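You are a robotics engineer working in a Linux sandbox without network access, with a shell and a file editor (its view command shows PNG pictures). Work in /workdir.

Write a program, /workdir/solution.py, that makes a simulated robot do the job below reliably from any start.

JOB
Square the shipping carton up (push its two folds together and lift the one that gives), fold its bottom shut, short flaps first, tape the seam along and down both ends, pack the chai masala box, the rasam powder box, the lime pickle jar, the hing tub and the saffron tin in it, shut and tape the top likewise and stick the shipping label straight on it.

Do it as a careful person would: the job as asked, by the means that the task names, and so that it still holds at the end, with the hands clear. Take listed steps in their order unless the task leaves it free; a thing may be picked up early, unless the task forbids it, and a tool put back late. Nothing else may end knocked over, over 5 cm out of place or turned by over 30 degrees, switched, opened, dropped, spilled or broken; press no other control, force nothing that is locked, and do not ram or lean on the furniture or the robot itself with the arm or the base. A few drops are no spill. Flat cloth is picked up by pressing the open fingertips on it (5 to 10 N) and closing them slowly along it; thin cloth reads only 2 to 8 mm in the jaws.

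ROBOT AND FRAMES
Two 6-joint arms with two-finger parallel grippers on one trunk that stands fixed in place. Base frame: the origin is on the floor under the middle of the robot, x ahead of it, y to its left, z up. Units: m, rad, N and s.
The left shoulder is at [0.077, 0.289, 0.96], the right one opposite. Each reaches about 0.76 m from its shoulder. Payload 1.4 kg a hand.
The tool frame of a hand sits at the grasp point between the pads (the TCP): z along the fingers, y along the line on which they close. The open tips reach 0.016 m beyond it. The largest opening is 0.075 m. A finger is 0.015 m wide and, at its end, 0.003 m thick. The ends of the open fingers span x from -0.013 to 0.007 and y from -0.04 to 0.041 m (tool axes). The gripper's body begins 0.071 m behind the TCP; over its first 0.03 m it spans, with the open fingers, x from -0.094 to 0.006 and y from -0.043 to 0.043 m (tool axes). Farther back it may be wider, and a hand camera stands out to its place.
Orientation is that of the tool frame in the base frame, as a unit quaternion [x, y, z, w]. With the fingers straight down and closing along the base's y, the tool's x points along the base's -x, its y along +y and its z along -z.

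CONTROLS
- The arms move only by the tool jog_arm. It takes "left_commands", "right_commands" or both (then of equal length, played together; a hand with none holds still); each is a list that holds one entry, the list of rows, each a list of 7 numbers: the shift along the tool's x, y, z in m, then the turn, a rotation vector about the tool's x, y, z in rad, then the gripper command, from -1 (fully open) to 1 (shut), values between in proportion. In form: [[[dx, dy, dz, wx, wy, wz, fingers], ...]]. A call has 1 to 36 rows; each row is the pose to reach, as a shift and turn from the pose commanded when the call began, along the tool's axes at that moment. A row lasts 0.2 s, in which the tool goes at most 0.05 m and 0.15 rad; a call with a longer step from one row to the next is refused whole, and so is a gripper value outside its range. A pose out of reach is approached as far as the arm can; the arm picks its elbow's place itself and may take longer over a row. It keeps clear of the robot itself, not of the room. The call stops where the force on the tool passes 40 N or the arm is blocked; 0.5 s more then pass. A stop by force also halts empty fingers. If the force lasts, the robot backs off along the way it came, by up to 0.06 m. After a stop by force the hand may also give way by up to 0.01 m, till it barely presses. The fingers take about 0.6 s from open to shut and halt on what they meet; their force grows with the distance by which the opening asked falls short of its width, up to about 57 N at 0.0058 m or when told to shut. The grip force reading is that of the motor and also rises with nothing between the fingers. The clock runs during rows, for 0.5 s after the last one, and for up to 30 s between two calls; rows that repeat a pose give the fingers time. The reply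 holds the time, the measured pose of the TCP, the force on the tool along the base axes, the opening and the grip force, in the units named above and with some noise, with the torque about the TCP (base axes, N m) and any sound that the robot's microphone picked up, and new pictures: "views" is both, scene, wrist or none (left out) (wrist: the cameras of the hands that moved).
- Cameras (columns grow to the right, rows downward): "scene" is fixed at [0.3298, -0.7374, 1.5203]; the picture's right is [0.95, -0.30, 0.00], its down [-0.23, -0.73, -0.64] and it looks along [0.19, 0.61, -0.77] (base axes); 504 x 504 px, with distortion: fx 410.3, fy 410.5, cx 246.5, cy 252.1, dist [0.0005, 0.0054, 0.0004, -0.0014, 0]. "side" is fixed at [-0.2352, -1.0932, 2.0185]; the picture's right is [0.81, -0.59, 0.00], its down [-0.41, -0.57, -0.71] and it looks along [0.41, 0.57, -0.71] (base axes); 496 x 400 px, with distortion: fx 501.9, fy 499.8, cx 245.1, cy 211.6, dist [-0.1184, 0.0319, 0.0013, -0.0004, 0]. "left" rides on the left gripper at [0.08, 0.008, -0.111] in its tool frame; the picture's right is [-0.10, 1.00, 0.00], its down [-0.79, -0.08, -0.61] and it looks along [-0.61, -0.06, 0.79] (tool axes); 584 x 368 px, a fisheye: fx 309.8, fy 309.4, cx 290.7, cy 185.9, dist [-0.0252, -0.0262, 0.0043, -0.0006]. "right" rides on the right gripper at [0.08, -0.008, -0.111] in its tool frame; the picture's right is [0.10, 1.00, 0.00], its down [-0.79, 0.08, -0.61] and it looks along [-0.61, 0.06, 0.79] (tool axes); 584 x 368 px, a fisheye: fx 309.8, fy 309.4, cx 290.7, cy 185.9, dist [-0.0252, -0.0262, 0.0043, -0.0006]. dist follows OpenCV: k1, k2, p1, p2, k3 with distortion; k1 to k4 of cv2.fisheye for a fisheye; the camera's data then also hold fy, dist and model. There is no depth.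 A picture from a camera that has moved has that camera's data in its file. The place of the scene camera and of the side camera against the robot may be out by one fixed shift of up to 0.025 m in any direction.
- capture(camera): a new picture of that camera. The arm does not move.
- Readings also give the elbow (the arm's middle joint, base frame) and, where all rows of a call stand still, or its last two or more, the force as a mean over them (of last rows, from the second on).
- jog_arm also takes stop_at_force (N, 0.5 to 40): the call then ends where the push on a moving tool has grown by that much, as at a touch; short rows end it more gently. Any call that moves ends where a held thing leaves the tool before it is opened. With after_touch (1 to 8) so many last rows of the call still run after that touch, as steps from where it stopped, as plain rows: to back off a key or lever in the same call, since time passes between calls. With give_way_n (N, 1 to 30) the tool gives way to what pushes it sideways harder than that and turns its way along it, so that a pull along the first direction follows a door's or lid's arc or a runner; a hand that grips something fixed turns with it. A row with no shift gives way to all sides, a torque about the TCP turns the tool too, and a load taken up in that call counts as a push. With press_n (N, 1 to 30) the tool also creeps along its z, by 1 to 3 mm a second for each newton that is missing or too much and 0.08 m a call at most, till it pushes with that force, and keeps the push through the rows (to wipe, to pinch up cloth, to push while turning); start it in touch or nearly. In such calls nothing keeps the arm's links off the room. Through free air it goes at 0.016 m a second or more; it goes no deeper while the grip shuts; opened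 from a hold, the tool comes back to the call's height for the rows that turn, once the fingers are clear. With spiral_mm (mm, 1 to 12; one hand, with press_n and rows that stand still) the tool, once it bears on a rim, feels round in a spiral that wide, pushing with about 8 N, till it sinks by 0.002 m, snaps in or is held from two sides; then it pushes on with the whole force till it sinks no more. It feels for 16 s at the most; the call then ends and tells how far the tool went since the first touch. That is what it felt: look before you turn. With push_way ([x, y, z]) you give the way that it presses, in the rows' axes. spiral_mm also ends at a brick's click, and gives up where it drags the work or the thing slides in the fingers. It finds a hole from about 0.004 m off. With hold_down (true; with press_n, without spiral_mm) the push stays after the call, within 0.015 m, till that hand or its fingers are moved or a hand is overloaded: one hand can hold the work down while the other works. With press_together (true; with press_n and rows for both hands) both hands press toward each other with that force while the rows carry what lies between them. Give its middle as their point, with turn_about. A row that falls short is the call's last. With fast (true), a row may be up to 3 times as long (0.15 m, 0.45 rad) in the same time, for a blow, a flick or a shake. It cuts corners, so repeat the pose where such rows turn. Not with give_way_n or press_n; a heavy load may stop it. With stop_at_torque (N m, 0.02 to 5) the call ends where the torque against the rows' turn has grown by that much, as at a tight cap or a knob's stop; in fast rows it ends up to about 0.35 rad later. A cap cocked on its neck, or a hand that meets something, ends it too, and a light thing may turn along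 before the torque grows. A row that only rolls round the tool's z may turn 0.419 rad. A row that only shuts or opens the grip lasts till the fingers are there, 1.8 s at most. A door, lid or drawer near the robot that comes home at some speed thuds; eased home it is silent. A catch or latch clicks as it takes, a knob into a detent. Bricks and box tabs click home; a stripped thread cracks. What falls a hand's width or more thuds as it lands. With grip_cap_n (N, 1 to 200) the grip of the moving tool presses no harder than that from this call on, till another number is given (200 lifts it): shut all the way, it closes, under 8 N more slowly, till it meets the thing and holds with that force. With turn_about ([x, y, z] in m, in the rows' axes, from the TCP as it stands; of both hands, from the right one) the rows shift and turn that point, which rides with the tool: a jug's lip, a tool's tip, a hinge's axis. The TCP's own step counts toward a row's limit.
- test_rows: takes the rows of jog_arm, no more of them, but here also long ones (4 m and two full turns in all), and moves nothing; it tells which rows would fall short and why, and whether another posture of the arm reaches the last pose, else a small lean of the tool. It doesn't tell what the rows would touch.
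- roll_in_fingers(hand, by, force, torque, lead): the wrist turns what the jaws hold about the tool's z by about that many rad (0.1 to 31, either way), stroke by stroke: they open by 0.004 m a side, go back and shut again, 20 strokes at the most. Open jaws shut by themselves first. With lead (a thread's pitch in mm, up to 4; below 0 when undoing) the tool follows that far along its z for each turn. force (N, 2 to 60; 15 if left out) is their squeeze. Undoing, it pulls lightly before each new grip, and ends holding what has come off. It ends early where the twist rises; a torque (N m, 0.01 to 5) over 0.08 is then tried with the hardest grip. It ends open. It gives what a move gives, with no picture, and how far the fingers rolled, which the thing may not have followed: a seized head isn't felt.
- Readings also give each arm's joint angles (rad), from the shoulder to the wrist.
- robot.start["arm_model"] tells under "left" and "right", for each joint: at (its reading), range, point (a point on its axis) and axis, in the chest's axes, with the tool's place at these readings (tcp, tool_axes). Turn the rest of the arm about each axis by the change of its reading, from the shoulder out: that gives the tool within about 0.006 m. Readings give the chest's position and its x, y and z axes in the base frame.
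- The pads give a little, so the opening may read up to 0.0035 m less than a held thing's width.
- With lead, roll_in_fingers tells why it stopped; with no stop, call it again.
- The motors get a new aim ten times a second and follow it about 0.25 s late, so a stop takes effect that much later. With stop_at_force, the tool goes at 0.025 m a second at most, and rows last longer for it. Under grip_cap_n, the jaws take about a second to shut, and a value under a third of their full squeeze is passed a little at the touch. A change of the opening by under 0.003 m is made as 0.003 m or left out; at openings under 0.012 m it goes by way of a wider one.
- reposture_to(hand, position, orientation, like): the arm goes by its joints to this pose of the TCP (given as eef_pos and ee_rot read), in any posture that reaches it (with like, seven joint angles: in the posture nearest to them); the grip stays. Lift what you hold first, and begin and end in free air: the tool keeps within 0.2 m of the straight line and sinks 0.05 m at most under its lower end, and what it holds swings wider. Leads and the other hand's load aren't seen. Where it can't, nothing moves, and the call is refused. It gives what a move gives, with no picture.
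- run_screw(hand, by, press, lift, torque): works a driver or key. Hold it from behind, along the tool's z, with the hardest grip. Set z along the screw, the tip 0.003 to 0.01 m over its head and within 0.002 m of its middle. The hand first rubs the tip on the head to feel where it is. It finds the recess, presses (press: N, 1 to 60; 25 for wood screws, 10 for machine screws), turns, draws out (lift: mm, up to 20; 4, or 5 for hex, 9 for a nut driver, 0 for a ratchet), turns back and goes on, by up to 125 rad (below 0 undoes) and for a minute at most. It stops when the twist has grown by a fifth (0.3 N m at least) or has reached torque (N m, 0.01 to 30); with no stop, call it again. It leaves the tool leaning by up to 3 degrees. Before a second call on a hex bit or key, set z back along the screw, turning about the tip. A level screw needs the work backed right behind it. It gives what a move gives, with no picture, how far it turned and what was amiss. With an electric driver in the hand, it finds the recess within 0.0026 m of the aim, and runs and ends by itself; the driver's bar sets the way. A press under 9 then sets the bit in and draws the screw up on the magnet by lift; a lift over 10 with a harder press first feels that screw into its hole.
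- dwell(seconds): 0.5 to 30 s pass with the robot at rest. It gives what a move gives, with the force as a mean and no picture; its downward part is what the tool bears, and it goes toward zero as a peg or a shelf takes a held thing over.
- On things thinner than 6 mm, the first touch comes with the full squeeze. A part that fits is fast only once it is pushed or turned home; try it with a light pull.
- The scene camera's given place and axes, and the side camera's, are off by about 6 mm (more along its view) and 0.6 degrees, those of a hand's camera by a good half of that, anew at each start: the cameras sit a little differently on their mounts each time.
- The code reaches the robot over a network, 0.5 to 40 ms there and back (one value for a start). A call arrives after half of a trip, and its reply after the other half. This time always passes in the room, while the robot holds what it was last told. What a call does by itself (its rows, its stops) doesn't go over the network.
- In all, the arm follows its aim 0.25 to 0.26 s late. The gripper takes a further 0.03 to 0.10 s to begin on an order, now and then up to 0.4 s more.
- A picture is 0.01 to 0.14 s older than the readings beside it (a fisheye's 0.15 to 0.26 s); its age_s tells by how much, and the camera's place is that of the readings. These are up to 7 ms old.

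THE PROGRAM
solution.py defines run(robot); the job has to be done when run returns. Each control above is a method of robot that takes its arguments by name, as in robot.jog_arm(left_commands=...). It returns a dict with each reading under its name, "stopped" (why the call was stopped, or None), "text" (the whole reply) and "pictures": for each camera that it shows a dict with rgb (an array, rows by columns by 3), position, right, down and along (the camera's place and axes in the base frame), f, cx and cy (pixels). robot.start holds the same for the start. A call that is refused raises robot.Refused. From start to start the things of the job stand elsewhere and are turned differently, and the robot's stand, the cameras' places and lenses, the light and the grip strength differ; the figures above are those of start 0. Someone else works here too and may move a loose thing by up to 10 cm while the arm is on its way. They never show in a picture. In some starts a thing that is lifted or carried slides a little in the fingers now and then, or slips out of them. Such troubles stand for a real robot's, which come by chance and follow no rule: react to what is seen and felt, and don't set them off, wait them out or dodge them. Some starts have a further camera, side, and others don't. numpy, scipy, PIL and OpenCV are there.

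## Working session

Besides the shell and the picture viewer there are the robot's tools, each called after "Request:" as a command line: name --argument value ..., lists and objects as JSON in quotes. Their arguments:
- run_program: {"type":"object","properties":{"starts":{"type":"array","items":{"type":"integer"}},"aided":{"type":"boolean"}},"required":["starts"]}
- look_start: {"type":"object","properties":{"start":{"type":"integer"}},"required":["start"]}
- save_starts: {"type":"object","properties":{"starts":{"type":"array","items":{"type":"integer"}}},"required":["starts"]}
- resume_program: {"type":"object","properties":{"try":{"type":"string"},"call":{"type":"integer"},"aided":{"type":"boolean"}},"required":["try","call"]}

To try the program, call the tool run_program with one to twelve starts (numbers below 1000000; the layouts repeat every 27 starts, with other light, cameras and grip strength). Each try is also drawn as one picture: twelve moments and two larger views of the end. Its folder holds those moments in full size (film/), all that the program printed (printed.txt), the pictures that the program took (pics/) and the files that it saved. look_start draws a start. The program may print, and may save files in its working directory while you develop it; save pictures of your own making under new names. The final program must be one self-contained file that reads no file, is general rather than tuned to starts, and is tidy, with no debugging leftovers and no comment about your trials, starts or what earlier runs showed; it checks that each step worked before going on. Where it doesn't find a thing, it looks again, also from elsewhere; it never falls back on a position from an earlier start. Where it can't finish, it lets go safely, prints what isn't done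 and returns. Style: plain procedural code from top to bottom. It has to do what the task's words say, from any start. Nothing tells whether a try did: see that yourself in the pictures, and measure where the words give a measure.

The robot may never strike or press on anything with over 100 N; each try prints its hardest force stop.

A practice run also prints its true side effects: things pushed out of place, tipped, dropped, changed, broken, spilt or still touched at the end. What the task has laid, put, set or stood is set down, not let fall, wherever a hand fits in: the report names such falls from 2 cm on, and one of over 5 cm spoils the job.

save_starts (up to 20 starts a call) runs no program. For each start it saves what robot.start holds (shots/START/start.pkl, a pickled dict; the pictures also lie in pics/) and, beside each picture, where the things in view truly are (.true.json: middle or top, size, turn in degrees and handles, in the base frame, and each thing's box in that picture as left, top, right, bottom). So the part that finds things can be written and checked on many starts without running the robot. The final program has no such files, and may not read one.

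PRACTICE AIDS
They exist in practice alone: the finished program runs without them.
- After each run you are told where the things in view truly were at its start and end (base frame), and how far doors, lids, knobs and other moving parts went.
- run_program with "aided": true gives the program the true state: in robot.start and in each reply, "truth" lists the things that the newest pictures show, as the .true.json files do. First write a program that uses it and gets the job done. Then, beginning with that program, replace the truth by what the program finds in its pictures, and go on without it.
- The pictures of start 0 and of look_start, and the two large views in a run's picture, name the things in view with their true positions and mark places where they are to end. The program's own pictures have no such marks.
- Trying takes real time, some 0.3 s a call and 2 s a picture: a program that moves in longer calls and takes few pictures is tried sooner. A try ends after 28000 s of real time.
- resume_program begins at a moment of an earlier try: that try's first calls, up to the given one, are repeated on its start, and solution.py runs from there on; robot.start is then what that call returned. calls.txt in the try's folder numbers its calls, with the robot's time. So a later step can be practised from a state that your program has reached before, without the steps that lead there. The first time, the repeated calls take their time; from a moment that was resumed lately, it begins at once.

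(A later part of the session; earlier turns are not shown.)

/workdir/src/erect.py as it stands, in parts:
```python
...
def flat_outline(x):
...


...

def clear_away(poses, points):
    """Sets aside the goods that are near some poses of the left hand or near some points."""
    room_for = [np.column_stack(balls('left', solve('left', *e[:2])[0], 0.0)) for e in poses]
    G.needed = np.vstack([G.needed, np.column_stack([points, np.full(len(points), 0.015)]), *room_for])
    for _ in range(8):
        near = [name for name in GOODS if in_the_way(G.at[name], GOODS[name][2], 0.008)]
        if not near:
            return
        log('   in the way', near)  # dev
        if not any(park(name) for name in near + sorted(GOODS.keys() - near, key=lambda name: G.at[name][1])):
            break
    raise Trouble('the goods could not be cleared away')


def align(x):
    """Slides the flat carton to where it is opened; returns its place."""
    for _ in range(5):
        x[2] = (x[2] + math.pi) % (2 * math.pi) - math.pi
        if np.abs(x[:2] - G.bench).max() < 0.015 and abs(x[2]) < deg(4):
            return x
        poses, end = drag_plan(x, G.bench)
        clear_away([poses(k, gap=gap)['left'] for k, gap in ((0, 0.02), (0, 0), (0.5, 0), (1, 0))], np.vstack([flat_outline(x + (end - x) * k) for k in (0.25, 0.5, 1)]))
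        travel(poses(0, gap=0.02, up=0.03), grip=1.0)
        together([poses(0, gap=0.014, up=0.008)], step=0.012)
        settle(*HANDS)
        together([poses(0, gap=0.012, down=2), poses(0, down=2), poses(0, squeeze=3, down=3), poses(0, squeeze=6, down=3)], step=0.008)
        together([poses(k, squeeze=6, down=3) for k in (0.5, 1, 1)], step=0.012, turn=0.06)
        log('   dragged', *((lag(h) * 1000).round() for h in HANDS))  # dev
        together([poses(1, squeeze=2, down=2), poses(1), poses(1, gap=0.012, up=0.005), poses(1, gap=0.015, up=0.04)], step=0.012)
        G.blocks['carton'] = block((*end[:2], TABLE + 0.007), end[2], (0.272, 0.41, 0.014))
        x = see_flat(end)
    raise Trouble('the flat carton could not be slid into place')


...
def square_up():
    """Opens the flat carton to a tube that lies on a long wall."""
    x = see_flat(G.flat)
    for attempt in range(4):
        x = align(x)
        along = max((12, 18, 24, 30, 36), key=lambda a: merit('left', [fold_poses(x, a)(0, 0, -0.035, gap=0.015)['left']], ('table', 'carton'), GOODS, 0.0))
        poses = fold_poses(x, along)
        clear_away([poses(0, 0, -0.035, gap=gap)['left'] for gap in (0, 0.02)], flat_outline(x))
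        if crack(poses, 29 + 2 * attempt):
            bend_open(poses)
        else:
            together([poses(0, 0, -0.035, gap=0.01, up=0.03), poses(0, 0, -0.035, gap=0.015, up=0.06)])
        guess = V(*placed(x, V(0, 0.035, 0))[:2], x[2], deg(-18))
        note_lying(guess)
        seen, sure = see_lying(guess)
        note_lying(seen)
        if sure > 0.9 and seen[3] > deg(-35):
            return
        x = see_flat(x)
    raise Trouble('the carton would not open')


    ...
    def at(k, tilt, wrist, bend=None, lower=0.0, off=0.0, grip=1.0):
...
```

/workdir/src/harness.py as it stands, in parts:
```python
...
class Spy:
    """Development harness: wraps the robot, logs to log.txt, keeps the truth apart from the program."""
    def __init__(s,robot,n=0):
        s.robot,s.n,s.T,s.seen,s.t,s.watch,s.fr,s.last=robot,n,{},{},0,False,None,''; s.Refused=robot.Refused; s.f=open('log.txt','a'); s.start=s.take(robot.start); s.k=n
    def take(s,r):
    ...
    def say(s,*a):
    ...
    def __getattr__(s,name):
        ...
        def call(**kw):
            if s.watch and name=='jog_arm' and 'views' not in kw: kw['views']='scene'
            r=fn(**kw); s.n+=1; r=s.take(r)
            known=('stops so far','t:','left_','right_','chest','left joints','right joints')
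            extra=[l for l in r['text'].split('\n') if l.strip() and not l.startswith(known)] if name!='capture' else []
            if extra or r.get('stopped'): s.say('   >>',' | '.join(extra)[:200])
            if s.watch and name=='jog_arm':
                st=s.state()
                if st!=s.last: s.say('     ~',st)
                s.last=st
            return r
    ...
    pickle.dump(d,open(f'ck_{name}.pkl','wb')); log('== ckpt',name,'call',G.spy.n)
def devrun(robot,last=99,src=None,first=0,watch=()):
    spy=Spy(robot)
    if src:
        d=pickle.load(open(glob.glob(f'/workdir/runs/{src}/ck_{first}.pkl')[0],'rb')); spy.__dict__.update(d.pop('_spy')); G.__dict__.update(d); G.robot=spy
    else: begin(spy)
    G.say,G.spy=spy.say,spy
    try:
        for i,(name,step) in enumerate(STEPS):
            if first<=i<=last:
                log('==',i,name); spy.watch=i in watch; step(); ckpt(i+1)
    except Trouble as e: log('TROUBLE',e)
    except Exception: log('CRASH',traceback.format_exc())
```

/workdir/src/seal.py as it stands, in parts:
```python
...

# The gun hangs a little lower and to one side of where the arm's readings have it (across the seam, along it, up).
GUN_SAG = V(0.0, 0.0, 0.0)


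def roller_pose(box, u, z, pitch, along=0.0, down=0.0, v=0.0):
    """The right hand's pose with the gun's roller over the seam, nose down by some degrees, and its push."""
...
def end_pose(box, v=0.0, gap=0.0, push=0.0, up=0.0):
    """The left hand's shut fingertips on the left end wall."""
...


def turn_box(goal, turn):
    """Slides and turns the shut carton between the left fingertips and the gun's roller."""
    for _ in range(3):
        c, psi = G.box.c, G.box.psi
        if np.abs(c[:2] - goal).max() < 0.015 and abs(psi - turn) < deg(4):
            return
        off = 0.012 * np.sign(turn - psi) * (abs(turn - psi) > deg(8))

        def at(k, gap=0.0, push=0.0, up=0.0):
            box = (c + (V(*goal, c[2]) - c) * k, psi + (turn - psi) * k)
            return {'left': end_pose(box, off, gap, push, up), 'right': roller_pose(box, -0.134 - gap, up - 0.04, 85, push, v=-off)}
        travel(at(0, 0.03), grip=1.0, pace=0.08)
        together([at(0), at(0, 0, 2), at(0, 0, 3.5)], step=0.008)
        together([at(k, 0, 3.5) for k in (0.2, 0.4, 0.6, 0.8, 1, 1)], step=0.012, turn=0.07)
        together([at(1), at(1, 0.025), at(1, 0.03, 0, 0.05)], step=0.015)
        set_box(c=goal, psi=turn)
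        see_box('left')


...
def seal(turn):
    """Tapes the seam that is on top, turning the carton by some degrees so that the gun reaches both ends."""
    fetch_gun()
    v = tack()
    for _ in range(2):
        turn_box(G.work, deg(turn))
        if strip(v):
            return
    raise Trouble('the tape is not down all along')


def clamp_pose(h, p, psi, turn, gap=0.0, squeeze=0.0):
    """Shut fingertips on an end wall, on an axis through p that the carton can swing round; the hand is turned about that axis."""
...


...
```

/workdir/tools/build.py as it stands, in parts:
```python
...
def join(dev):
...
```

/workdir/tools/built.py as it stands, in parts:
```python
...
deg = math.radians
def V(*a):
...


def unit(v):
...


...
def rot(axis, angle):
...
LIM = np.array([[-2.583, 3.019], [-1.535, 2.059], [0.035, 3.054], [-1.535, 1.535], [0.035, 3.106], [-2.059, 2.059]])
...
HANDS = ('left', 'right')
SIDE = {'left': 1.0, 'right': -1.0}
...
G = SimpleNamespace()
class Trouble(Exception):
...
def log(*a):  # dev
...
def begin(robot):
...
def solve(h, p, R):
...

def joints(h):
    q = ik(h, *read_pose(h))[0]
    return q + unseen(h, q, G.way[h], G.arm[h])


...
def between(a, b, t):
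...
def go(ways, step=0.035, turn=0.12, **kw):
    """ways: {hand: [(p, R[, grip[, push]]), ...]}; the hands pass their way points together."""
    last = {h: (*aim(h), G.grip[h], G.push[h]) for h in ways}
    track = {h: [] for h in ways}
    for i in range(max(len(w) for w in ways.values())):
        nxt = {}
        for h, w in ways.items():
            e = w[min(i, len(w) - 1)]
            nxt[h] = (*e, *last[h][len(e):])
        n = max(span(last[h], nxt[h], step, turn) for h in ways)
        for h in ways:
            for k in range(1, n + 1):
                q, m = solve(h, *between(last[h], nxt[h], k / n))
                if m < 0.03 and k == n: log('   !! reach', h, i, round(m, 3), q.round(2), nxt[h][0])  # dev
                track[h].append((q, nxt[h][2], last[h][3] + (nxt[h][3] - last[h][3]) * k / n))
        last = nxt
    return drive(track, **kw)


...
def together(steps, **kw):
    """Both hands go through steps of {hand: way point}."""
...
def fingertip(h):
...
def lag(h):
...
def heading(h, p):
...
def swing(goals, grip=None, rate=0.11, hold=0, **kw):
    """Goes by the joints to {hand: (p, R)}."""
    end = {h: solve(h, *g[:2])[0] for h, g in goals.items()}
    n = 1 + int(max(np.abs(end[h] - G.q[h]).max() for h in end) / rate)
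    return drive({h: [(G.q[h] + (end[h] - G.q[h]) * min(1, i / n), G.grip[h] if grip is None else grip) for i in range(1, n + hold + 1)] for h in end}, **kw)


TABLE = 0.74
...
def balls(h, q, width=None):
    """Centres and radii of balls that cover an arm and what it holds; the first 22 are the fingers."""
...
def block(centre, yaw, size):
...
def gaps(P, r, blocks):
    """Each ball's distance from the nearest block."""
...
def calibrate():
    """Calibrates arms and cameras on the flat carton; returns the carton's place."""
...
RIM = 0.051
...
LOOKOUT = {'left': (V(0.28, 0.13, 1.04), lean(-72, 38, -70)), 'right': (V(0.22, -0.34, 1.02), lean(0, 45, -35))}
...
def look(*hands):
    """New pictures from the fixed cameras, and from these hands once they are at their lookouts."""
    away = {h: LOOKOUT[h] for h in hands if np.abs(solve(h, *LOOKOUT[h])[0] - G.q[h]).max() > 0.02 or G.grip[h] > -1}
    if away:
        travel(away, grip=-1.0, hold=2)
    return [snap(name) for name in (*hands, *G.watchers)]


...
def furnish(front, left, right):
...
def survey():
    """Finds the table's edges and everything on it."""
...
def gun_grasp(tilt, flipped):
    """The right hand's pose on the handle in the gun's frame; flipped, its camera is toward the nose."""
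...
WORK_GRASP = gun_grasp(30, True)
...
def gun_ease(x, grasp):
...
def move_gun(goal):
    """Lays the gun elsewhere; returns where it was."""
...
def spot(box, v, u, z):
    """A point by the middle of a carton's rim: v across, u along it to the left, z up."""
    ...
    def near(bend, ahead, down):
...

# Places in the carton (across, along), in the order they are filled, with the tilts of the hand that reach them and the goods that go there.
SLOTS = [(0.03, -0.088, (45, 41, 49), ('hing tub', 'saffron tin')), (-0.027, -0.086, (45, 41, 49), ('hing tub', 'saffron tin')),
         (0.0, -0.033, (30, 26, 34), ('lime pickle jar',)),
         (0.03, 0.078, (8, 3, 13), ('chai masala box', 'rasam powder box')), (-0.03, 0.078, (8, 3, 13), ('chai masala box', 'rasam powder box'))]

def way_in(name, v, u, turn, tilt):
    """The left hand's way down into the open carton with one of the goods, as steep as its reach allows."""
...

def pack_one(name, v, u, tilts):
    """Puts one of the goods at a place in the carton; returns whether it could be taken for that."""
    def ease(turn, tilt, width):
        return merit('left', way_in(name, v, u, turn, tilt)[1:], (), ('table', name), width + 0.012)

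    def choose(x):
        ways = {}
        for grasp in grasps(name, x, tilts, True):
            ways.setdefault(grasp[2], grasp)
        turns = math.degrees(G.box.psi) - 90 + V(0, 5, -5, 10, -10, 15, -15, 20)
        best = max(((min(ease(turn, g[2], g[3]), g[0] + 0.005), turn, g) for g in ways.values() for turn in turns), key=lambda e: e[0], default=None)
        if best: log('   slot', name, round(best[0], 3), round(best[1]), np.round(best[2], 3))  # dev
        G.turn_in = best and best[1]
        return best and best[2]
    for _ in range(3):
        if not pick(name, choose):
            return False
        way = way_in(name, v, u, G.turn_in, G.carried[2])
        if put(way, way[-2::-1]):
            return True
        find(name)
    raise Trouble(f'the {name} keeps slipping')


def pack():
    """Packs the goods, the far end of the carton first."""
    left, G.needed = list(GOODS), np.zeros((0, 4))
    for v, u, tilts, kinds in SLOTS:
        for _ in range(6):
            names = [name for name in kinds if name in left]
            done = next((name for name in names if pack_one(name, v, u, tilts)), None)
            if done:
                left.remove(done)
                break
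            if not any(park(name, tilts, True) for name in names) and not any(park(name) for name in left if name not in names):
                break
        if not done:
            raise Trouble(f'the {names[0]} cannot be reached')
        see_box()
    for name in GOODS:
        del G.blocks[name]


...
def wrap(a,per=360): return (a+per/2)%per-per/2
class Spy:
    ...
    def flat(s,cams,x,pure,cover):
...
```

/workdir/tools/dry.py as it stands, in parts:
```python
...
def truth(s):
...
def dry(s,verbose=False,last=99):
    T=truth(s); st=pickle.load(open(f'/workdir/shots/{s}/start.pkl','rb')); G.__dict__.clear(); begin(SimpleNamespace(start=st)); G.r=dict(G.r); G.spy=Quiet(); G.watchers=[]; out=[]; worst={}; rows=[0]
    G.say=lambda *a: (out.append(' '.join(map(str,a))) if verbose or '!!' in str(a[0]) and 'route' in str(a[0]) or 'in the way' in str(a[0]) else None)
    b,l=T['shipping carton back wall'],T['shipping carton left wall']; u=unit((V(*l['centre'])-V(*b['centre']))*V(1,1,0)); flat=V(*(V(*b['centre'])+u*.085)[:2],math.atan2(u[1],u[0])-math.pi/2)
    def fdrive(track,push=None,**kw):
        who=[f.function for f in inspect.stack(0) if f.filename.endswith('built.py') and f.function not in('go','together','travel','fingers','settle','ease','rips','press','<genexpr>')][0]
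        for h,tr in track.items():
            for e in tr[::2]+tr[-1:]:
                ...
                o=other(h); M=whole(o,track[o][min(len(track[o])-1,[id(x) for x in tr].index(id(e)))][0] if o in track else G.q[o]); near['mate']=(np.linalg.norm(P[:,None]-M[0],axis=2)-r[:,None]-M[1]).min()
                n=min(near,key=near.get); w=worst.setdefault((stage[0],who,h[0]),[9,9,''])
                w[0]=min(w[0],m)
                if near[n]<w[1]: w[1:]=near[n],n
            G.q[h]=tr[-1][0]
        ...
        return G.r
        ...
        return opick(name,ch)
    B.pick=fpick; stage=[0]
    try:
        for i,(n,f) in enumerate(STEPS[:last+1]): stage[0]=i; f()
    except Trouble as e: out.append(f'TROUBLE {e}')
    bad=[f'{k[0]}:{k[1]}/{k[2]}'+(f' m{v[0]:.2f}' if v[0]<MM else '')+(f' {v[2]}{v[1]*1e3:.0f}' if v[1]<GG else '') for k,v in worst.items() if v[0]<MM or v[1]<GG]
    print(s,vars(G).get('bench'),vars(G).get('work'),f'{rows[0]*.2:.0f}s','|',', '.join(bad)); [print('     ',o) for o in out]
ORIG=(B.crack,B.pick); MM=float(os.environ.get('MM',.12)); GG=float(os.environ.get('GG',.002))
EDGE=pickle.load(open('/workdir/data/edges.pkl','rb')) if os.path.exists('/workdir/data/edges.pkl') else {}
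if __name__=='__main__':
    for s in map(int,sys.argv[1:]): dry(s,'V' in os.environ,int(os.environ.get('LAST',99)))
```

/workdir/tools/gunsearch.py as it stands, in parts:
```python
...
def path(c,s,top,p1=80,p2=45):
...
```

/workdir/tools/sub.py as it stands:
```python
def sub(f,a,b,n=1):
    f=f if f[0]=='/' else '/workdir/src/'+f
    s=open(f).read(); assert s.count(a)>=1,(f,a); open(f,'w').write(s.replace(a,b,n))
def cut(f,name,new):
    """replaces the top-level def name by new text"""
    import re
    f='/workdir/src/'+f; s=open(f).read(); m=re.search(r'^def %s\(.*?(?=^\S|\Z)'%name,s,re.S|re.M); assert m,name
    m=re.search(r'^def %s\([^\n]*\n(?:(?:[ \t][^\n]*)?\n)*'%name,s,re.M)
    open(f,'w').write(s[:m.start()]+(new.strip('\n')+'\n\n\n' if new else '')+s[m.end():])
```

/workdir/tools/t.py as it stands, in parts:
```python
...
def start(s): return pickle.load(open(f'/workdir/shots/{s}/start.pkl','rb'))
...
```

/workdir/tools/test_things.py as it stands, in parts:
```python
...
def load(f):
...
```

View /workdir/v/a.png

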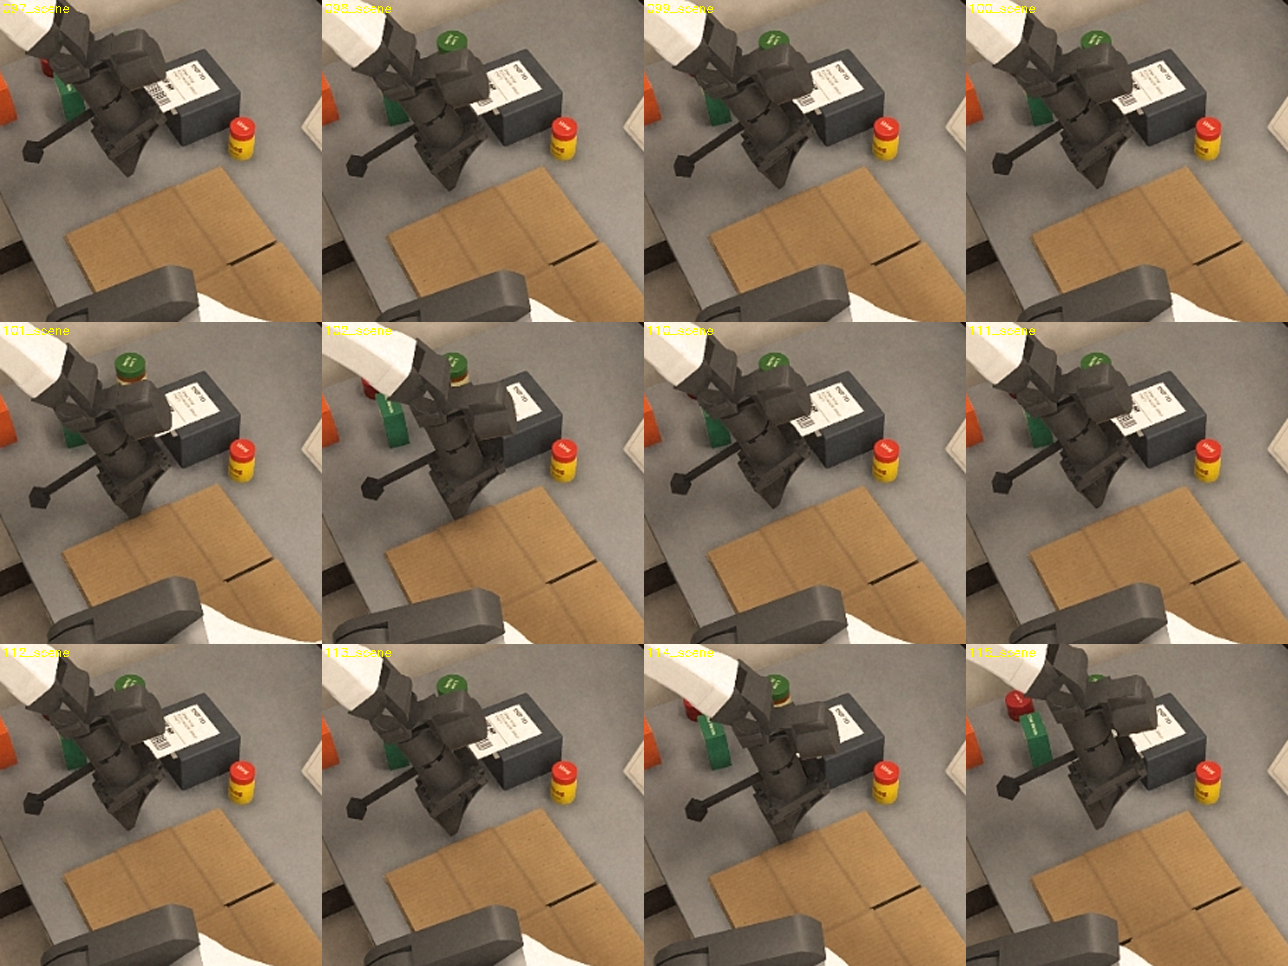

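```bash
cd /workdir
python3 - <<'E'
import sys; sys.path.insert(0,'tools')
from sub import *
sub('/workdir/tools/dry.py',"w=worst.setdefault((stage[0],who,h[0]),[9,9,''])\n                w[0]=min(w[0],m)\n                if near[n]<w[1]: w[1:]=near[n],n",
"w=worst.setdefault((stage[0],who,h[0]),[9,9,'',''])\n                if m<w[0]: w[0]=m; w[3]=f'j{np.argmin(np.minimum(q-LIM[:,0]-V(0,0,.205,0,0,0),LIM[:,1]-q))+1}'+(f' {q.round(2)} {p.round(3)}' if 'Q' in os.environ else '')\n                if near[n]<w[1]: w[1:3]=near[n],n")
sub('/workdir/tools/dry.py',"f' m{v[0]:.2f}'","f' m{v[0]:.2f}{v[3]}'")
sub('harness.py',"""s.say('   >>',' | '.join(extra)[:200])""","""s.say('   >>',' | '.join(extra)[:100],*((r['left_force'],r['right_force']) if r.get('stopped') else ()))""")
sub('harness.py',"""if st!=s.last: s.say('     ~',st)""","""if st!=s.last or s.loud: s.say('     ~',st,*((r['left_force'],r['right_force']) if s.loud else ()))""")
sub('harness.py',"s.Refused=robot.Refused;","s.loud=False; s.Refused=robot.Refused;")
sub('harness.py',"def devrun(robot,last=99,src=None,first=0,watch=()):\n    spy=Spy(robot)","def devrun(robot,last=99,src=None,first=0,watch=(),loud=False):\n    spy=Spy(robot); spy.loud=loud")
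E
python3 tools/build.py; Q=1 python3 tools/dry.py 0 11 | sed 's/, /\n   /g' | cut -c1-200
```

```text
0 [ 0.47 -0.2 ] [ 0.443 -0.14 ] 719s | 1:bend_open/r m0.11j4 [-0.36  0.74  0.96  1.43  1.06 -0.41] [ 0.467 -0.384  0.956]
   3:fold_short/r m0.01j4 [-0.34  0.57  1.27  1.53  0.86  1.12] [ 0.442 -0.287  1.009]
   3:leave_flap/l m0.09j5 [0.28 0.59 1.75 0.02 0.13 0.34] [0.41  0.026 0.965]
   4:turn_box/r m0.02j3 [-0.09  0.82  0.26  1.32  0.74 -0.78] [ 0.586 -0.247  1.133]
   4:strip/r m0.10j3 [-0.09  0.79  0.34  1.27  0.74 -0.78] [ 0.589 -0.246  1.129]
   5:flip/r m0.03j4 [-0.31  0.8   1.28  1.51  0.88  1.17] [ 0.445 -0.279  0.926]
   6:put/l m0.00j3 [ 0.77  1.25  0.24  1.42  1.46 -0.44] [ 0.438 -0.067  0.876] hing tub-1
   7:leave_flap/l m0.10j5 [ 0.29  0.74  1.93 -0.38  0.14  0.41] [0.39  0.026 0.882]
         in the way ['lime pickle jar']
         !! route right 0.004 [np.float64(0.117)
   np.float64(0.021)]
11 [ 0.47 -0.28] [ 0.44 -0.17] 738s | 1:look/r m-0.27j4 [-0.5   1.02  0.35  1.81  1.08 -0.6 ] [ 0.462 -0.458  0.977]
   1:crack/r gun-12
   1:bend_open/r m-0.32j4 [-0.52  1.13  0.24  1.85  1.06 -0.59] [ 0.465 -0.463  0.955]
   3:fold_short/r m-0.08j4 [-0.41  0.63  1.19  1.61  0.88  1.03] [ 0.439 -0.317  1.009]
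   3:pinch_flap/l m0.09j3 [ 0.43  1.06  0.33  0.94  0.52 -0.58] [ 0.535 -0.065  1.047]
   3:fold_long/r m0.10j4 [-0.15  0.36  1.48  1.44  0.76  1.35] [ 0.413 -0.203  1.047]
   4:turn_box/r m0.00j3 [-0.16  0.83  0.24  1.39  0.69 -0.86] [ 0.579 -0.277  1.129]
   4:strip/r m0.08j3 [-0.18  0.79  0.32  1.34  0.72 -0.82] [ 0.581 -0.288  1.128]
   5:look/r m0.08j4 [-0.4   1.    1.08  1.46  1.02  0.95] [ 0.461 -0.341  0.863]
   5:flip/r m-0.05j4 [-0.38  0.84  1.2   1.59  0.91  1.09] [ 0.442 -0.309  0.926]
   6:put/l m0.00j3 [ 0.92  1.33  0.24  1.    1.41 -0.25] [ 0.418 -0.201  0.859] hing tub-1
   8:strip/l m0.00j3 [0.55 1.39 0.24 1.16 0.92 0.55] [ 0.475 -0.093  0.862]
   9:take_label/l m-0.14j6 [ 0.94  0.37  2.29 -0.39  2.59  2.2 ] [0.421 0.014 0.91 ]
   9:stick_label/l m-0.09j6 [ 0.92  0.38  2.28 -0.42  2.49  2.14] [0.425 0.001 0.906]
         in the way ['lime pickle jar'
   'rasam powder box']
         in the way ['rasam powder box']
         !! route right 0.003 [np.float64(0.117)
   np.float64(0.021)]
```

```bash
cd /workdir; python3 - <<'E'
import sys; sys.path.insert(0,'tools')
from dry import *
for s in range(27):
    T=truth(s); t=T['shipping label']; g=T.get('red tape gun')
    b,l=T['shipping carton back wall'],T['shipping carton left wall']; u=unit((V(*l['centre'])-V(*b['centre']))*V(1,1,0)); flat=V(*(V(*b['centre'])+u*.085)[:2],math.degrees(math.atan2(u[1],u[0])-math.pi/2))
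    print(s,'label',t['centre'][:2],wrap(t['yaw']+90),'flat',flat.round(3),'gun',g and (g['centre'][:2],g['yaw']),np.round(EDGE.get(s,0),3))
E
```

```text
0 label [0.653, 0.09] 0.0 flat [ 0.528 -0.24   0.   ] gun None [ 0.338  0.356 -0.84   0.805]
1 label [0.598, 0.054] -9.0 flat [ 0.543 -0.26  -1.956] gun None [ 0.286  0.356 -0.846  0.715]
2 label [0.686, 0.109] 25.0 flat [ 0.525 -0.204  4.185] gun None [ 0.34   0.354 -0.844  0.71 ]
3 label [0.573, 0.09] -20.0 flat [ 0.445 -0.258 -9.233] gun None [ 0.292  0.362 -0.834  0.74 ]
4 label [0.591, 0.217] 25.0 flat [  0.491  -0.168 -13.289] gun None [ 0.296  0.452 -0.734  0.765]
5 label [0.603, 0.14] 0.0 flat [ 0.478 -0.19   0.   ] gun None 0
6 label [0.678, 0.136] 2.0 flat [ 0.499 -0.216 18.524] gun None [ 0.342  0.406 -0.792  0.8  ]
7 label [0.627, 0.043] 26.0 flat [ 0.441 -0.288 -1.956] gun None [ 0.304  0.36  -0.84   0.765]
8 label [0.585, 0.163] -27.0 flat [ 0.451 -0.199 20.556] gun None [ 0.228  0.41  -0.79   0.655]
9 label [0.623, 0.09] 28.0 flat [ 0.457 -0.287  8.683] gun None [ 0.288  0.352 -0.842  0.665]
10 label [0.525, 0.056] 12.0 flat [ 0.45  -0.269 -7.576] gun None [ 0.278  0.356 -0.838  0.715]
11 label [0.568, 0.049] 21.0 flat [  0.435  -0.253 -12.953] gun None [ 0.242  0.358 -0.836  0.71 ]
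12 label [0.655, 0.145] 15.0 flat [ 0.513 -0.077 84.705] gun None [ 0.292  0.458 -0.738  0.76 ]
13 label [0.642, 0.146] 8.0 flat [   0.536   -0.132 -260.446] gun None 0
14 label [0.693, 0.138] -20.0 flat [ 0.532 -0.208 21.438] gun None 0
15 label [0.708, 0.064] 7.0 flat [ 0.505 -0.186 -5.599] gun None 0
16 label [0.553, 0.09] 0.0 flat [ 0.39  -0.215 -3.646] gun None 0
17 label [0.658, 0.091] -20.0 flat [ 0.484 -0.243 23.051] gun None 0
18 label [0.653, 0.09] 0.0 flat [ 0.528 -0.24   0.   ] gun None 0
19 label [0.702, 0.078] 36.0 flat [ 0.493 -0.207  4.764] gun None 0
20 label [0.572, 0.15] 11.0 flat [ 0.47  -0.232  9.002] gun None 0
21 label [0.651, 0.138] -3.0 flat [ 0.488 -0.216 -0.279] gun None 0
22 label [0.671, 0.101] -22.0 flat [  0.515  -0.234 -24.19 ] gun None 0
23 label [0.627, 0.053] -1.0 flat [  0.521  -0.23  -32.213] gun None 0
24 label [0.489, 0.167] 4.0 flat [ 0.404 -0.233 -1.118] gun None 0
25 label [0.702, -0.019] 19.0 flat [ 0.522 -0.261 10.981] gun None 0
26 label [0.679, 0.086] -19.0 flat [ 0.541 -0.234 13.561] gun None 0
```

```bash
cd /workdir; python3 - <<'E'
import sys; sys.path.insert(0,'tools')
from sub import *
sub('motion.py','''def joints(h):''','''def reach(h, p, R):
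    """Joints for a pose; where the elbow or the wrist would be at its end, the hand leans outward about its working point."""
    point, axis = p + R @ G.point[h], rot(Z, deg(heading(h, p))) @ Y
    for tilt in range(21):
        B = rot(axis, -deg(tilt)) @ R
        q = solve(h, point - B @ G.point[h], B)[0]
        if q[2] > 0.5 and q[3] < LIM[3, 1] - 0.1:
            break
    G.eased = tilt  # dev
    if tilt > 8 and 'say' in vars(G) and time.time() - vars(G).get('told', 0) > 0.5: G.told = time.time(); log('   !! eased', h, tilt, p.round(3))  # dev
    return q


def joints(h):''')
sub('motion.py','''                q, m = solve(h, *between(last[h], nxt[h], k / n))
                if m < 0.03 and k == n: log('   !! reach', h, i, round(m, 3), q.round(2), nxt[h][0])  # dev
                track[h].append((q, nxt''','''                q = reach(h, *between(last[h], nxt[h], k / n))
                track[h].append((q, nxt''')
sub('motion.py',"end = {h: solve(h, *g[:2])[0] for h, g in goals.items()}","end = {h: reach(h, *g[:2]) for h, g in goals.items()}")
sub('space.py',"end = {h: solve(h, *g[:2])[0] for h, g in goals.items()}","end = {h: reach(h, *g[:2]) for h, g in goals.items()}")
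sub('carton.py',"np.abs(solve(h, *LOOKOUT[h])[0] - G.q[h])","np.abs(reach(h, *LOOKOUT[h]) - G.q[h])")
sub('pack.py',"""SLOTS = [(0.03, -0.088, (45, 41, 49), ('hing tub', 'saffron tin')), (-0.027, -0.086, (45, 41, 49), ('hing tub', 'saffron tin')),
         (0.0, -0.033, (30, 26, 34), ('lime pickle jar',)),
         (0.03, 0.078, (8, 3, 13), ('chai masala box', 'rasam powder box')), (-0.03, 0.078, (8, 3, 13), ('chai masala box', 'rasam powder box'))]""",
"""FAR_END, NEAR_END = {45: -0.086, 41: -0.086, 49: -0.086}, {18: 0.066, 13: 0.074, 8: 0.078, 24: 0.056, 30: 0.043}
SLOTS = [(0.032, FAR_END, ('hing tub', 'saffron tin')), (-0.03, FAR_END, ('hing tub', 'saffron tin')), (0.0, {30: -0.033, 26: -0.03, 34: -0.036}, ('lime pickle jar',)),
         (0.03, NEAR_END, ('chai masala box', 'rasam powder box')), (-0.03, NEAR_END, ('chai masala box', 'rasam powder box'))]""")
sub('pack.py',"# Places in the carton (across, along), in the order they are filled, with the tilts of the hand that reach them and the goods that go there.",
"# Places in the carton, in the order they are filled: across, along it by the hand's tilt, and the goods that go there.")
sub('pack.py',"def pack_one(name, v, u, tilts):","def pack_one(name, v, tilts):")
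sub('pack.py',"way_in(name, v, u, turn, tilt)[1:]","way_in(name, v, tilts[tilt], turn, tilt)[1:]")
sub('pack.py',"way = way_in(name, v, u, G.turn_in, G.carried[2])","way = way_in(name, v, tilts[G.carried[2]], G.turn_in, G.carried[2])")
sub('pack.py',"for v, u, tilts, kinds in SLOTS:","for v, tilts, kinds in SLOTS:")
sub('pack.py',"pack_one(name, v, u, tilts)","pack_one(name, v, tilts)")
sub('/workdir/tools/dry.py',"    B.pick=fpick; stage=[0]\n","""    B.pick=fpick; stage=[0]
    def fplaces():
        OP()
        if 'WORK' in os.environ: G.work=V(*eval(os.environ['WORK']))
    B.choose_places=fplaces
    def freach(h,p,R):
        q=OR(h,p,R)
        if G.eased>EE:
            who=[f.function for f in inspect.stack(0) if f.filename.endswith('built.py') and f.function not in('go','together','travel','fingers','settle','ease','rips','press','<genexpr>','<dictcomp>')][0]
            k=f'{stage[0]}:{who}/{h[0]}'; eased[k]=max(eased.get(k,0),G.eased)
        return q
    B.reach=freach; eased={}
""")
sub('/workdir/tools/dry.py',"ORIG=(B.crack,B.pick);","ORIG=(B.crack,B.pick); OP=B.choose_places; OR=B.reach; EE=int(os.environ.get('EE',2));")
sub('/workdir/tools/dry.py',"', '.join(bad));","', '.join(bad),'| eased',' '.join(f'{k}={v}' for k,v in eased.items()));")
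sub('/workdir/tools/dry.py',"'!!' in str(a[0]) and 'route' in str(a[0]) or 'in the way' in str(a[0]) else","'route' in str(a[0]) and a[2]>.005 else")
sub('/workdir/tools/dry.py',"os.environ.get('MM',.12)","os.environ.get('MM',.085)")
E
python3 tools/build.py; for w in .44,-.14 .41,-.14 .39,-.14 .41,-.17; do WORK=$w python3 tools/dry.py 8 | cut -c1-500; done > v/d1.txt & for w in .44,-.11 .41,-.11 .47,-.14 .44,-.17; do WORK=$w python3 tools/dry.py 8 | cut -c1-500; done > v/d2.txt; wait; cat v/d1.txt v/d2.txt
```

```text
8 [ 0.47 -0.2 ] [ 0.44 -0.14] 721s | 4:strip/r mast-0, 6:put/l hing tub-1 | eased 3:fold_short/r=5 5:flip/r=4
8 [ 0.47 -0.2 ] [ 0.41 -0.14] 721s | 4:strip/r mast-30, 6:put/l hing tub-1, 8:strip/r mast-14 | eased 3:fold_short/r=3
8 [ 0.47 -0.2 ] [ 0.39 -0.14] 746s | 4:turn_box/l m0.07j6, 4:strip/r mast-50, 6:put/l hing tub-1, 8:turn_box/l stand1, 8:strip/r mast-32 | eased 3:fold_short/r=3
8 [ 0.47 -0.2 ] [ 0.41 -0.17] 736s | 4:strip/r mast-28, 6:put/l hing tub-1, 8:strip/r mast-12 | eased 3:fold_short/r=8 5:flip/r=5
         !! route right 0.006 [np.float64(0.102), np.float64(0.021)]
8 [ 0.47 -0.2 ] [ 0.44 -0.11] 711s | 3:fold_long/r m0.06j6, 3:leave_flap/l m0.06j5, 4:strip/r mast-0, 6:put/l hing tub-1, 7:fold_long/r m0.04j6, 7:leave_flap/l m0.06j5 | eased 
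8 [ 0.47 -0.2 ] [ 0.41 -0.11] 711s | 3:fold_long/r m0.03j6, 3:leave_flap/l m0.07j5, 4:strip/r mast-30, 6:put/l hing tub-1, 7:fold_long/r m-0.00j6, 7:leave_flap/l m0.07j5, 8:strip/r mast-14 | eased 
8 [ 0.47 -0.2 ] [ 0.47 -0.14] 710s | 3:leave_flap/l m0.08j5, 6:put/l hing tub-1 | eased 3:fold_short/r=7 3:pinch_flap/l=7 4:turn_box/r=4 4:strip/l=4 5:flip/r=8 8:strip/l=8
8 [ 0.47 -0.2 ] [ 0.44 -0.17] 722s | 6:put/l hing tub-1 | eased 3:fold_short/r=9 5:flip/r=8 6:put/l=3 8:strip/l=3
```

```bash
cd /workdir; python3 - <<'E'
import sys; sys.path.insert(0,'tools')
from dry import *
st=pickle.load(open(f'/workdir/shots/0/start.pkl','rb')); begin(SimpleNamespace(start=st)); furnish(.3,.4,-.84)
G.blocks.update(wall=block((0.5, 0.46, 1), 0, (2, 0.1, 2)), stand=block((0, 0, 0.68), 0, (0.32, 0.9, 0.41)), mast=block((-0.02, 0, 1.2), 0, (0.1, 0.1, 0.7)))
for y in (-.58,-.61,-.64,-.67):
    for x in (.42,.46,.5,.54,.58):
        print(y,x,' '.join(f'{t}:{gun_ease(V(x,y,deg(t)),WORK_GRASP)*1e3:3.0f}/{max(gun_ease(V(x,y,deg(t)),gun_grasp(k,False)) for k in (5,15,25))*1e3:2.0f}' for t in (10,20,30,40,50,60,70)))
E
```

```text
-0.58 0.42 10:  2/25 20: 19/25 30: 25/25 40: 25/25 50:  8/25 60:-19/20 70:-38/ 7
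-0.58 0.46 10: -6/25 20: 11/25 30: 25/25 40: 25/24 50:-11/13 60:-32/ 9 70:-56/ 4
-0.58 0.5 10:-12/25 20:  5/25 30: 21/25 40: 17/10 50:-23/-16 60:-50/-21 70:-75/-24
-0.58 0.54 10:-18/25 20: -1/25 30: 16/-7 40:-13/-23 50:-42/-39 60:-70/-46 70:-96/-50
-0.58 0.58 10:-23/16 20: -6/-15 30: 11/-31 40:-33/-47 50:-62/-63 60:-91/-73 70:-117/-77
-0.61 0.42 10:  5/25 20: 22/25 30: 25/25 40: 17/22 50:-15/18 60:-36/14 70:-59/ 3
-0.61 0.46 10: -2/25 20: 15/25 30: 25/25 40:  9/10 50:-26/-7 60:-52/-10 70:-76/-14
-0.61 0.5 10: -9/25 20:  8/25 30: 25/13 40:-14/-18 50:-43/-31 60:-70/-35 70:-94/-38
-0.61 0.54 10:-14/25 20:  3/-7 30: 14/-23 40:-32/-39 50:-61/-55 60:-89/-60 70:-114/-63
-0.61 0.58 10:-19/-16 20: -3/-30 30:-21/-46 40:-51/-62 50:-80/-78 60:-109/-85 70:-135/-89
-0.64 0.42 10:  8/25 20: 25/25 30: 25/24 40:-10/ 9 50:-33/ 4 60:-57/-3 70:-79/-10
-0.64 0.46 10:  1/25 20: 18/25 30: 22/12 40:-20/-16 50:-47/-22 60:-73/-26 70:-96/-29
-0.64 0.5 10: -5/25 20: 11/10 30: -5/-19 40:-35/-35 50:-63/-46 60:-89/-49 70:-113/-53
-0.64 0.54 10:-11/-9 20:  6/-24 30:-22/-40 40:-52/-56 50:-80/-70 60:-108/-74 70:-132/-77
-0.64 0.58 10:-16/-32 20:-10/-46 30:-40/-62 40:-70/-78 50:-99/-94 60:-127/-99 70:-153/-102
-0.67 0.42 10: 11/25 20: 25/25 30:  8/ 6 40:-28/-14 50:-55/-18 60:-79/-21 70:-100/-24
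-0.67 0.46 10:  4/25 20: 20/11 30:-12/-19 40:-41/-34 50:-68/-39 60:-94/-42 70:-116/-45
-0.67 0.5 10: -2/-6 20: 14/-21 30:-26/-37 40:-56/-53 50:-84/-61 60:-110/-65 70:-133/-68
-0.67 0.54 10: -8/-26 20:-12/-41 30:-42/-57 40:-72/-73 50:-100/-85 60:-127/-89 70:-151/-92
-0.67 0.58 10:-13/-48 20:-30/-63 30:-59/-79 40:-89/-95 50:-118/-109 60:-146/-113 70:-171/-116
```

```bash
cd /workdir; python3 - <<'E'
import sys; sys.path.insert(0,'tools')
from sub import *
s=open('src/erect.py').read()
import re
cut('erect.py','choose_places','')
sub('erect.py','''def clear_away(poses, points):
    """Sets aside the goods that are near some poses of the left hand or near some points."""
    room_for = [np.column_stack(balls('left', solve('left', *e[:2])[0], 0.0)) for e in poses]
    G.needed = np.vstack([G.needed, np.column_stack([points, np.full(len(points), 0.015)]), *room_for])
''','''def room_for(poses, points):
    """Balls that cover the left arm in some poses, and some points."""
    return np.vstack([np.column_stack([points, np.full(len(points), 0.015)])] + [np.column_stack(balls('left', reach('left', *e[:2]), 0.0)) for e in poses])


def clear_away(zone):
    """Sets aside the goods that are in or near some balls, or in those that were cleared before."""
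    G.needed = np.vstack([G.needed, zone])
''')
sub('erect.py',"clear_away([poses(k, gap=gap)['left'] for k, gap in ((0, 0.02), (0, 0), (0.5, 0), (1, 0))], np.vstack([flat_outline(x + (end - x) * k) for k in (0.25, 0.5, 1)]))",
"clear_away(room_for([poses(k, gap=gap)['left'] for k, gap in ((0, 0.02), (0, 0), (0.5, 0), (1, 0))], np.vstack([flat_outline(x + (end - x) * k) for k in (0.25, 0.5, 1)])))")
sub('erect.py',"clear_away([poses(0, 0, -0.035, gap=gap)['left'] for gap in (0, 0.02)], flat_outline(x))",
"clear_away(room_for([poses(0, 0, -0.035, gap=0.02)['left'], poses(45, 0, -0.05)['left'], poses(90, 0, -0.06)['left']], flat_outline(x)))")
sub('erect.py','''        together([poses(k, squeeze=6, down=3) for k in (0.5, 1, 1)], step=0.012, turn=0.06)
        log('   dragged', *((lag(h) * 1000).round() for h in HANDS))  # dev
        together([poses(1, squeeze=2, down=2), poses(1), poses(1, gap=0.012, up=0.005), poses(1, gap=0.015, up=0.04)], step=0.012)
''','''        together([poses(k, squeeze=6, down=3) for k in (0.5, 1, 1)], step=0.012, turn=0.06)
        make_good(poses(1, squeeze=6, down=3))
        together([poses(1, squeeze=2, down=2), poses(1), poses(1, gap=0.012, up=0.005), poses(1, gap=0.015, up=0.04)], step=0.012)
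''')
sub('erect.py','''def align(x):''','''def make_good(poses):
    """Two hands that slide a thing between them fall short of their poses; aims farther till they are there."""
    more = dict.fromkeys(HANDS, 0.0)
    across = unit(poses['left'][0] - poses['right'][0])
    for _ in range(3):
        short = {h: (poses[h][0] + poses[h][1] @ G.point[h] - fingertip(h)) * (1, 1, 0) for h in HANDS}
        apart = across * (across @ (short['left'] - short['right'])) / 2
        short = {h: short[h] - SIDE[h] * apart for h in HANDS}
        log('   short of', *((short[h] * 1000).round() for h in HANDS))  # dev
        if max(map(np.linalg.norm, short.values())) < 0.006:
            return
        more = {h: np.clip(more[h] + short[h], -0.03, 0.03) for h in HANDS}
        together([{h: (poses[h][0] + more[h], *poses[h][1:]) for h in HANDS}] * 2, step=0.008)


def align(x):''')
sub('erect.py',"for _ in range(5):\n        x[2] = (x[2] + math.pi) % (2 * math.pi) - math.pi\n        if np.abs(x[:2] - G.bench).max() < 0.015 and abs(x[2]) < deg(4):",
"for attempt in range(6):\n        x[2] = (x[2] + math.pi) % (2 * math.pi) - math.pi\n        if np.abs(x[:2] - G.bench).max() < 0.015 + 0.003 * attempt and abs(x[2]) < deg(4 + attempt):")
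sub('seal.py',"        together([at(1), at(1, 0.025)","        make_good(at(1, 0, 3.5))\n        together([at(1), at(1, 0.025)")
sub('seal.py','''# The gun hangs a little lower and to one side of where the arm's readings have it (across the seam, along it, up).
GUN_SAG = V(0.0, 0.0, 0.0)


''','\n')
sub('seal.py',"turn_box(G.work, deg(turn))","turn_box(V(max(0.447, G.work[0]), G.work[1]), deg(turn))")
cut('job.py','prepare','''
def work_zone(work):
    """The room that the standing carton and the left hand need round a place."""
    c = V(*work, TABLE + 2 * RIM)
    poses = [clamp_pose('left', V(work[0] + dx, work[1], TABLE + z), 0.0, turn, 0.03) for dx, z, turn in ((-0.012, 0.1, 0), (0.02, 0.085, 85))]
    poses += [end_pose((c, deg(turn)), 0, 0.03) for turn in (0, 25, 50)]
    return room_for(poses, np.array([spot((c, deg(turn)), v, u, -0.07) for turn in (-5, 10, 25, 40, 56) for v in np.linspace(-0.085, 0.085, 5) for u in np.linspace(-0.12, 0.12, 7)]))


def choose_places():
    """Where the carton is opened and where it is worked on, clear of the label feeder, and where the gun waits."""
    def clear(zone):
        return gaps(zone[:, :3], zone[:, 3], [G.blocks['feeder'], G.blocks['label']]).min() > 0

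    def rack_ease(x):
        return min(gun_ease(x, WORK_GRASP), gun_ease(x, gun_grasp(15, False)), x[1] - G.table[2] - 0.08, G.bench[1] - 0.335 - x[1])
    benches = [V(x, y) for y in np.arange(-0.2, -0.281, -0.01) for x in (0.47, 0.45, 0.43) if x > G.table[0] + 0.11]
    G.bench = next((b for b in benches if clear(room_for([], flat_outline((b[0], b[1] + 0.04, 0))))), benches[-1])
    works = [V(max(x, G.table[0] + 0.105), y) for y in np.arange(-0.14, -0.191, -0.01) for x in (0.44, 0.425, 0.41)]
    G.work = next((w for w in works if clear(work_zone(w))), works[-1])
    G.rack = max((V(x, y, deg(turn)) for y in (-0.61, -0.63, -0.59, -0.65) for x in (0.46, 0.43) for turn in (30, 25)), key=rack_ease)
    log('   places', G.bench, G.work, G.rack, np.round(G.table, 3))  # dev


def prepare():
    """Calibrates, looks round, and clears the gun and the goods out of the way."""
    G.flat = calibrate()
    G.blocks['carton'] = block((*G.flat[:2], TABLE + 0.007), G.flat[2], (0.272, 0.41, 0.014))
    survey()
    choose_places()
    G.home = move_gun(G.rack)
    clear_away(work_zone(G.work))
''')
E
python3 tools/build.py; (EE=7 timeout 550 python3 tools/dry.py $(seq 0 13) > v/d1.txt 2>&1 &  EE=7 timeout 550 python3 tools/dry.py $(seq 14 26) > v/d2.txt 2>&1; wait); cat v/d1.txt v/d2.txt | cut -c1-330
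```

```text
0 [ 0.45 -0.2 ] [ 0.443 -0.14 ] 718s | 6:put/l hing tub-1 | eased 
1 [ 0.47 -0.27] [ 0.44 -0.14] 736s | 6:put/l hing tub0 | eased 
2 [ 0.47 -0.2 ] [ 0.445 -0.14 ] 716s |  | eased 
3 [ 0.45 -0.24] [ 0.44 -0.14] 727s | 6:put/l hing tub2 | eased 
4 [ 0.47 -0.2 ] [ 0.44 -0.14] 478s |  | eased 
      TROUBLE the saffron tin cannot be reached
5 [ 0.47 -0.2 ] [ 0.44 -0.14] 732s | 6:put/l hing tub-1 | eased 
6 [ 0.47 -0.2 ] [ 0.447 -0.14 ] 459s | 6:put/l hing tub2 | eased 
      TROUBLE the lime pickle jar cannot be reached
7 [ 0.43 -0.2 ] [ 0.44 -0.14] 728s | 6:put/l hing tub1 | eased 
8 [ 0.47 -0.2 ] [ 0.44 -0.14] 706s | 6:put/l hing tub-1 | eased 
9 [ 0.45 -0.2 ] [ 0.44 -0.14] 733s | 6:put/l hing tub0, 9:take_label/l m-0.13j6, 9:stick_label/l m-0.07j6 | eased 
10 [ 0.47 -0.27] [ 0.425 -0.14 ] 722s | 6:put/l hing tub1 | eased 
11 [ 0.47 -0.28] [ 0.44 -0.14] 750s | 6:put/l hing tub2, 9:take_label/l m-0.14j6, 9:stick_label/l m-0.08j6 | eased 1:bend_open/r=8
12 [ 0.47 -0.2 ] [ 0.44 -0.14] 745s | 6:pick/l rasam powder box2, 6:put/l hing tub0 | eased 
13 [ 0.47 -0.2 ] [ 0.44 -0.14] 762s | 6:put/l hing tub-0 | eased 
14 [ 0.47 -0.2 ] [ 0.44 -0.14] 718s | 6:put/l hing tub2 | eased 
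15 [ 0.47 -0.2 ] [ 0.44 -0.14] 733s | 6:put/l hing tub0 | eased 
16 [ 0.47 -0.23] [ 0.44 -0.14] 721s | 6:put/l hing tub-0 | eased 
17 [ 0.45 -0.2 ] [ 0.44 -0.14] 727s | 6:put/l hing tub-2 | eased 
18 [ 0.45 -0.2 ] [ 0.44 -0.14] 736s | 6:put/l hing tub-0 | eased 
19 [ 0.47 -0.2 ] [ 0.44 -0.14] 738s | 6:put/l hing tub0 | eased 
20 [ 0.47 -0.2 ] [ 0.44 -0.14] 736s | 6:put/l hing tub-0 | eased 
21 [ 0.47 -0.2 ] [ 0.44 -0.14] 727s | 6:put/l hing tub1 | eased 
22 [ 0.47 -0.2 ] [ 0.44 -0.14] 715s | 6:put/l hing tub-2 | eased 
23 [ 0.43 -0.2 ] [ 0.44 -0.14] 744s | 6:put/l hing tub-1 | eased 
24 [ 0.47 -0.2 ] [ 0.41 -0.19] 725s | 6:pick/l wall1, 6:put/l hing tub2 | eased 3:fold_short/r=12 5:flip/r=9 8:strip/l=8
         !! route right 0.008 [np.float64(0.093), np.float64(0.017)]
25 [ 0.47 -0.2 ] [ 0.44 -0.14] 732s | 6:put/l hing tub1 | eased 
26 [ 0.47 -0.2 ] [ 0.44 -0.14] 750s |  | eased 
```

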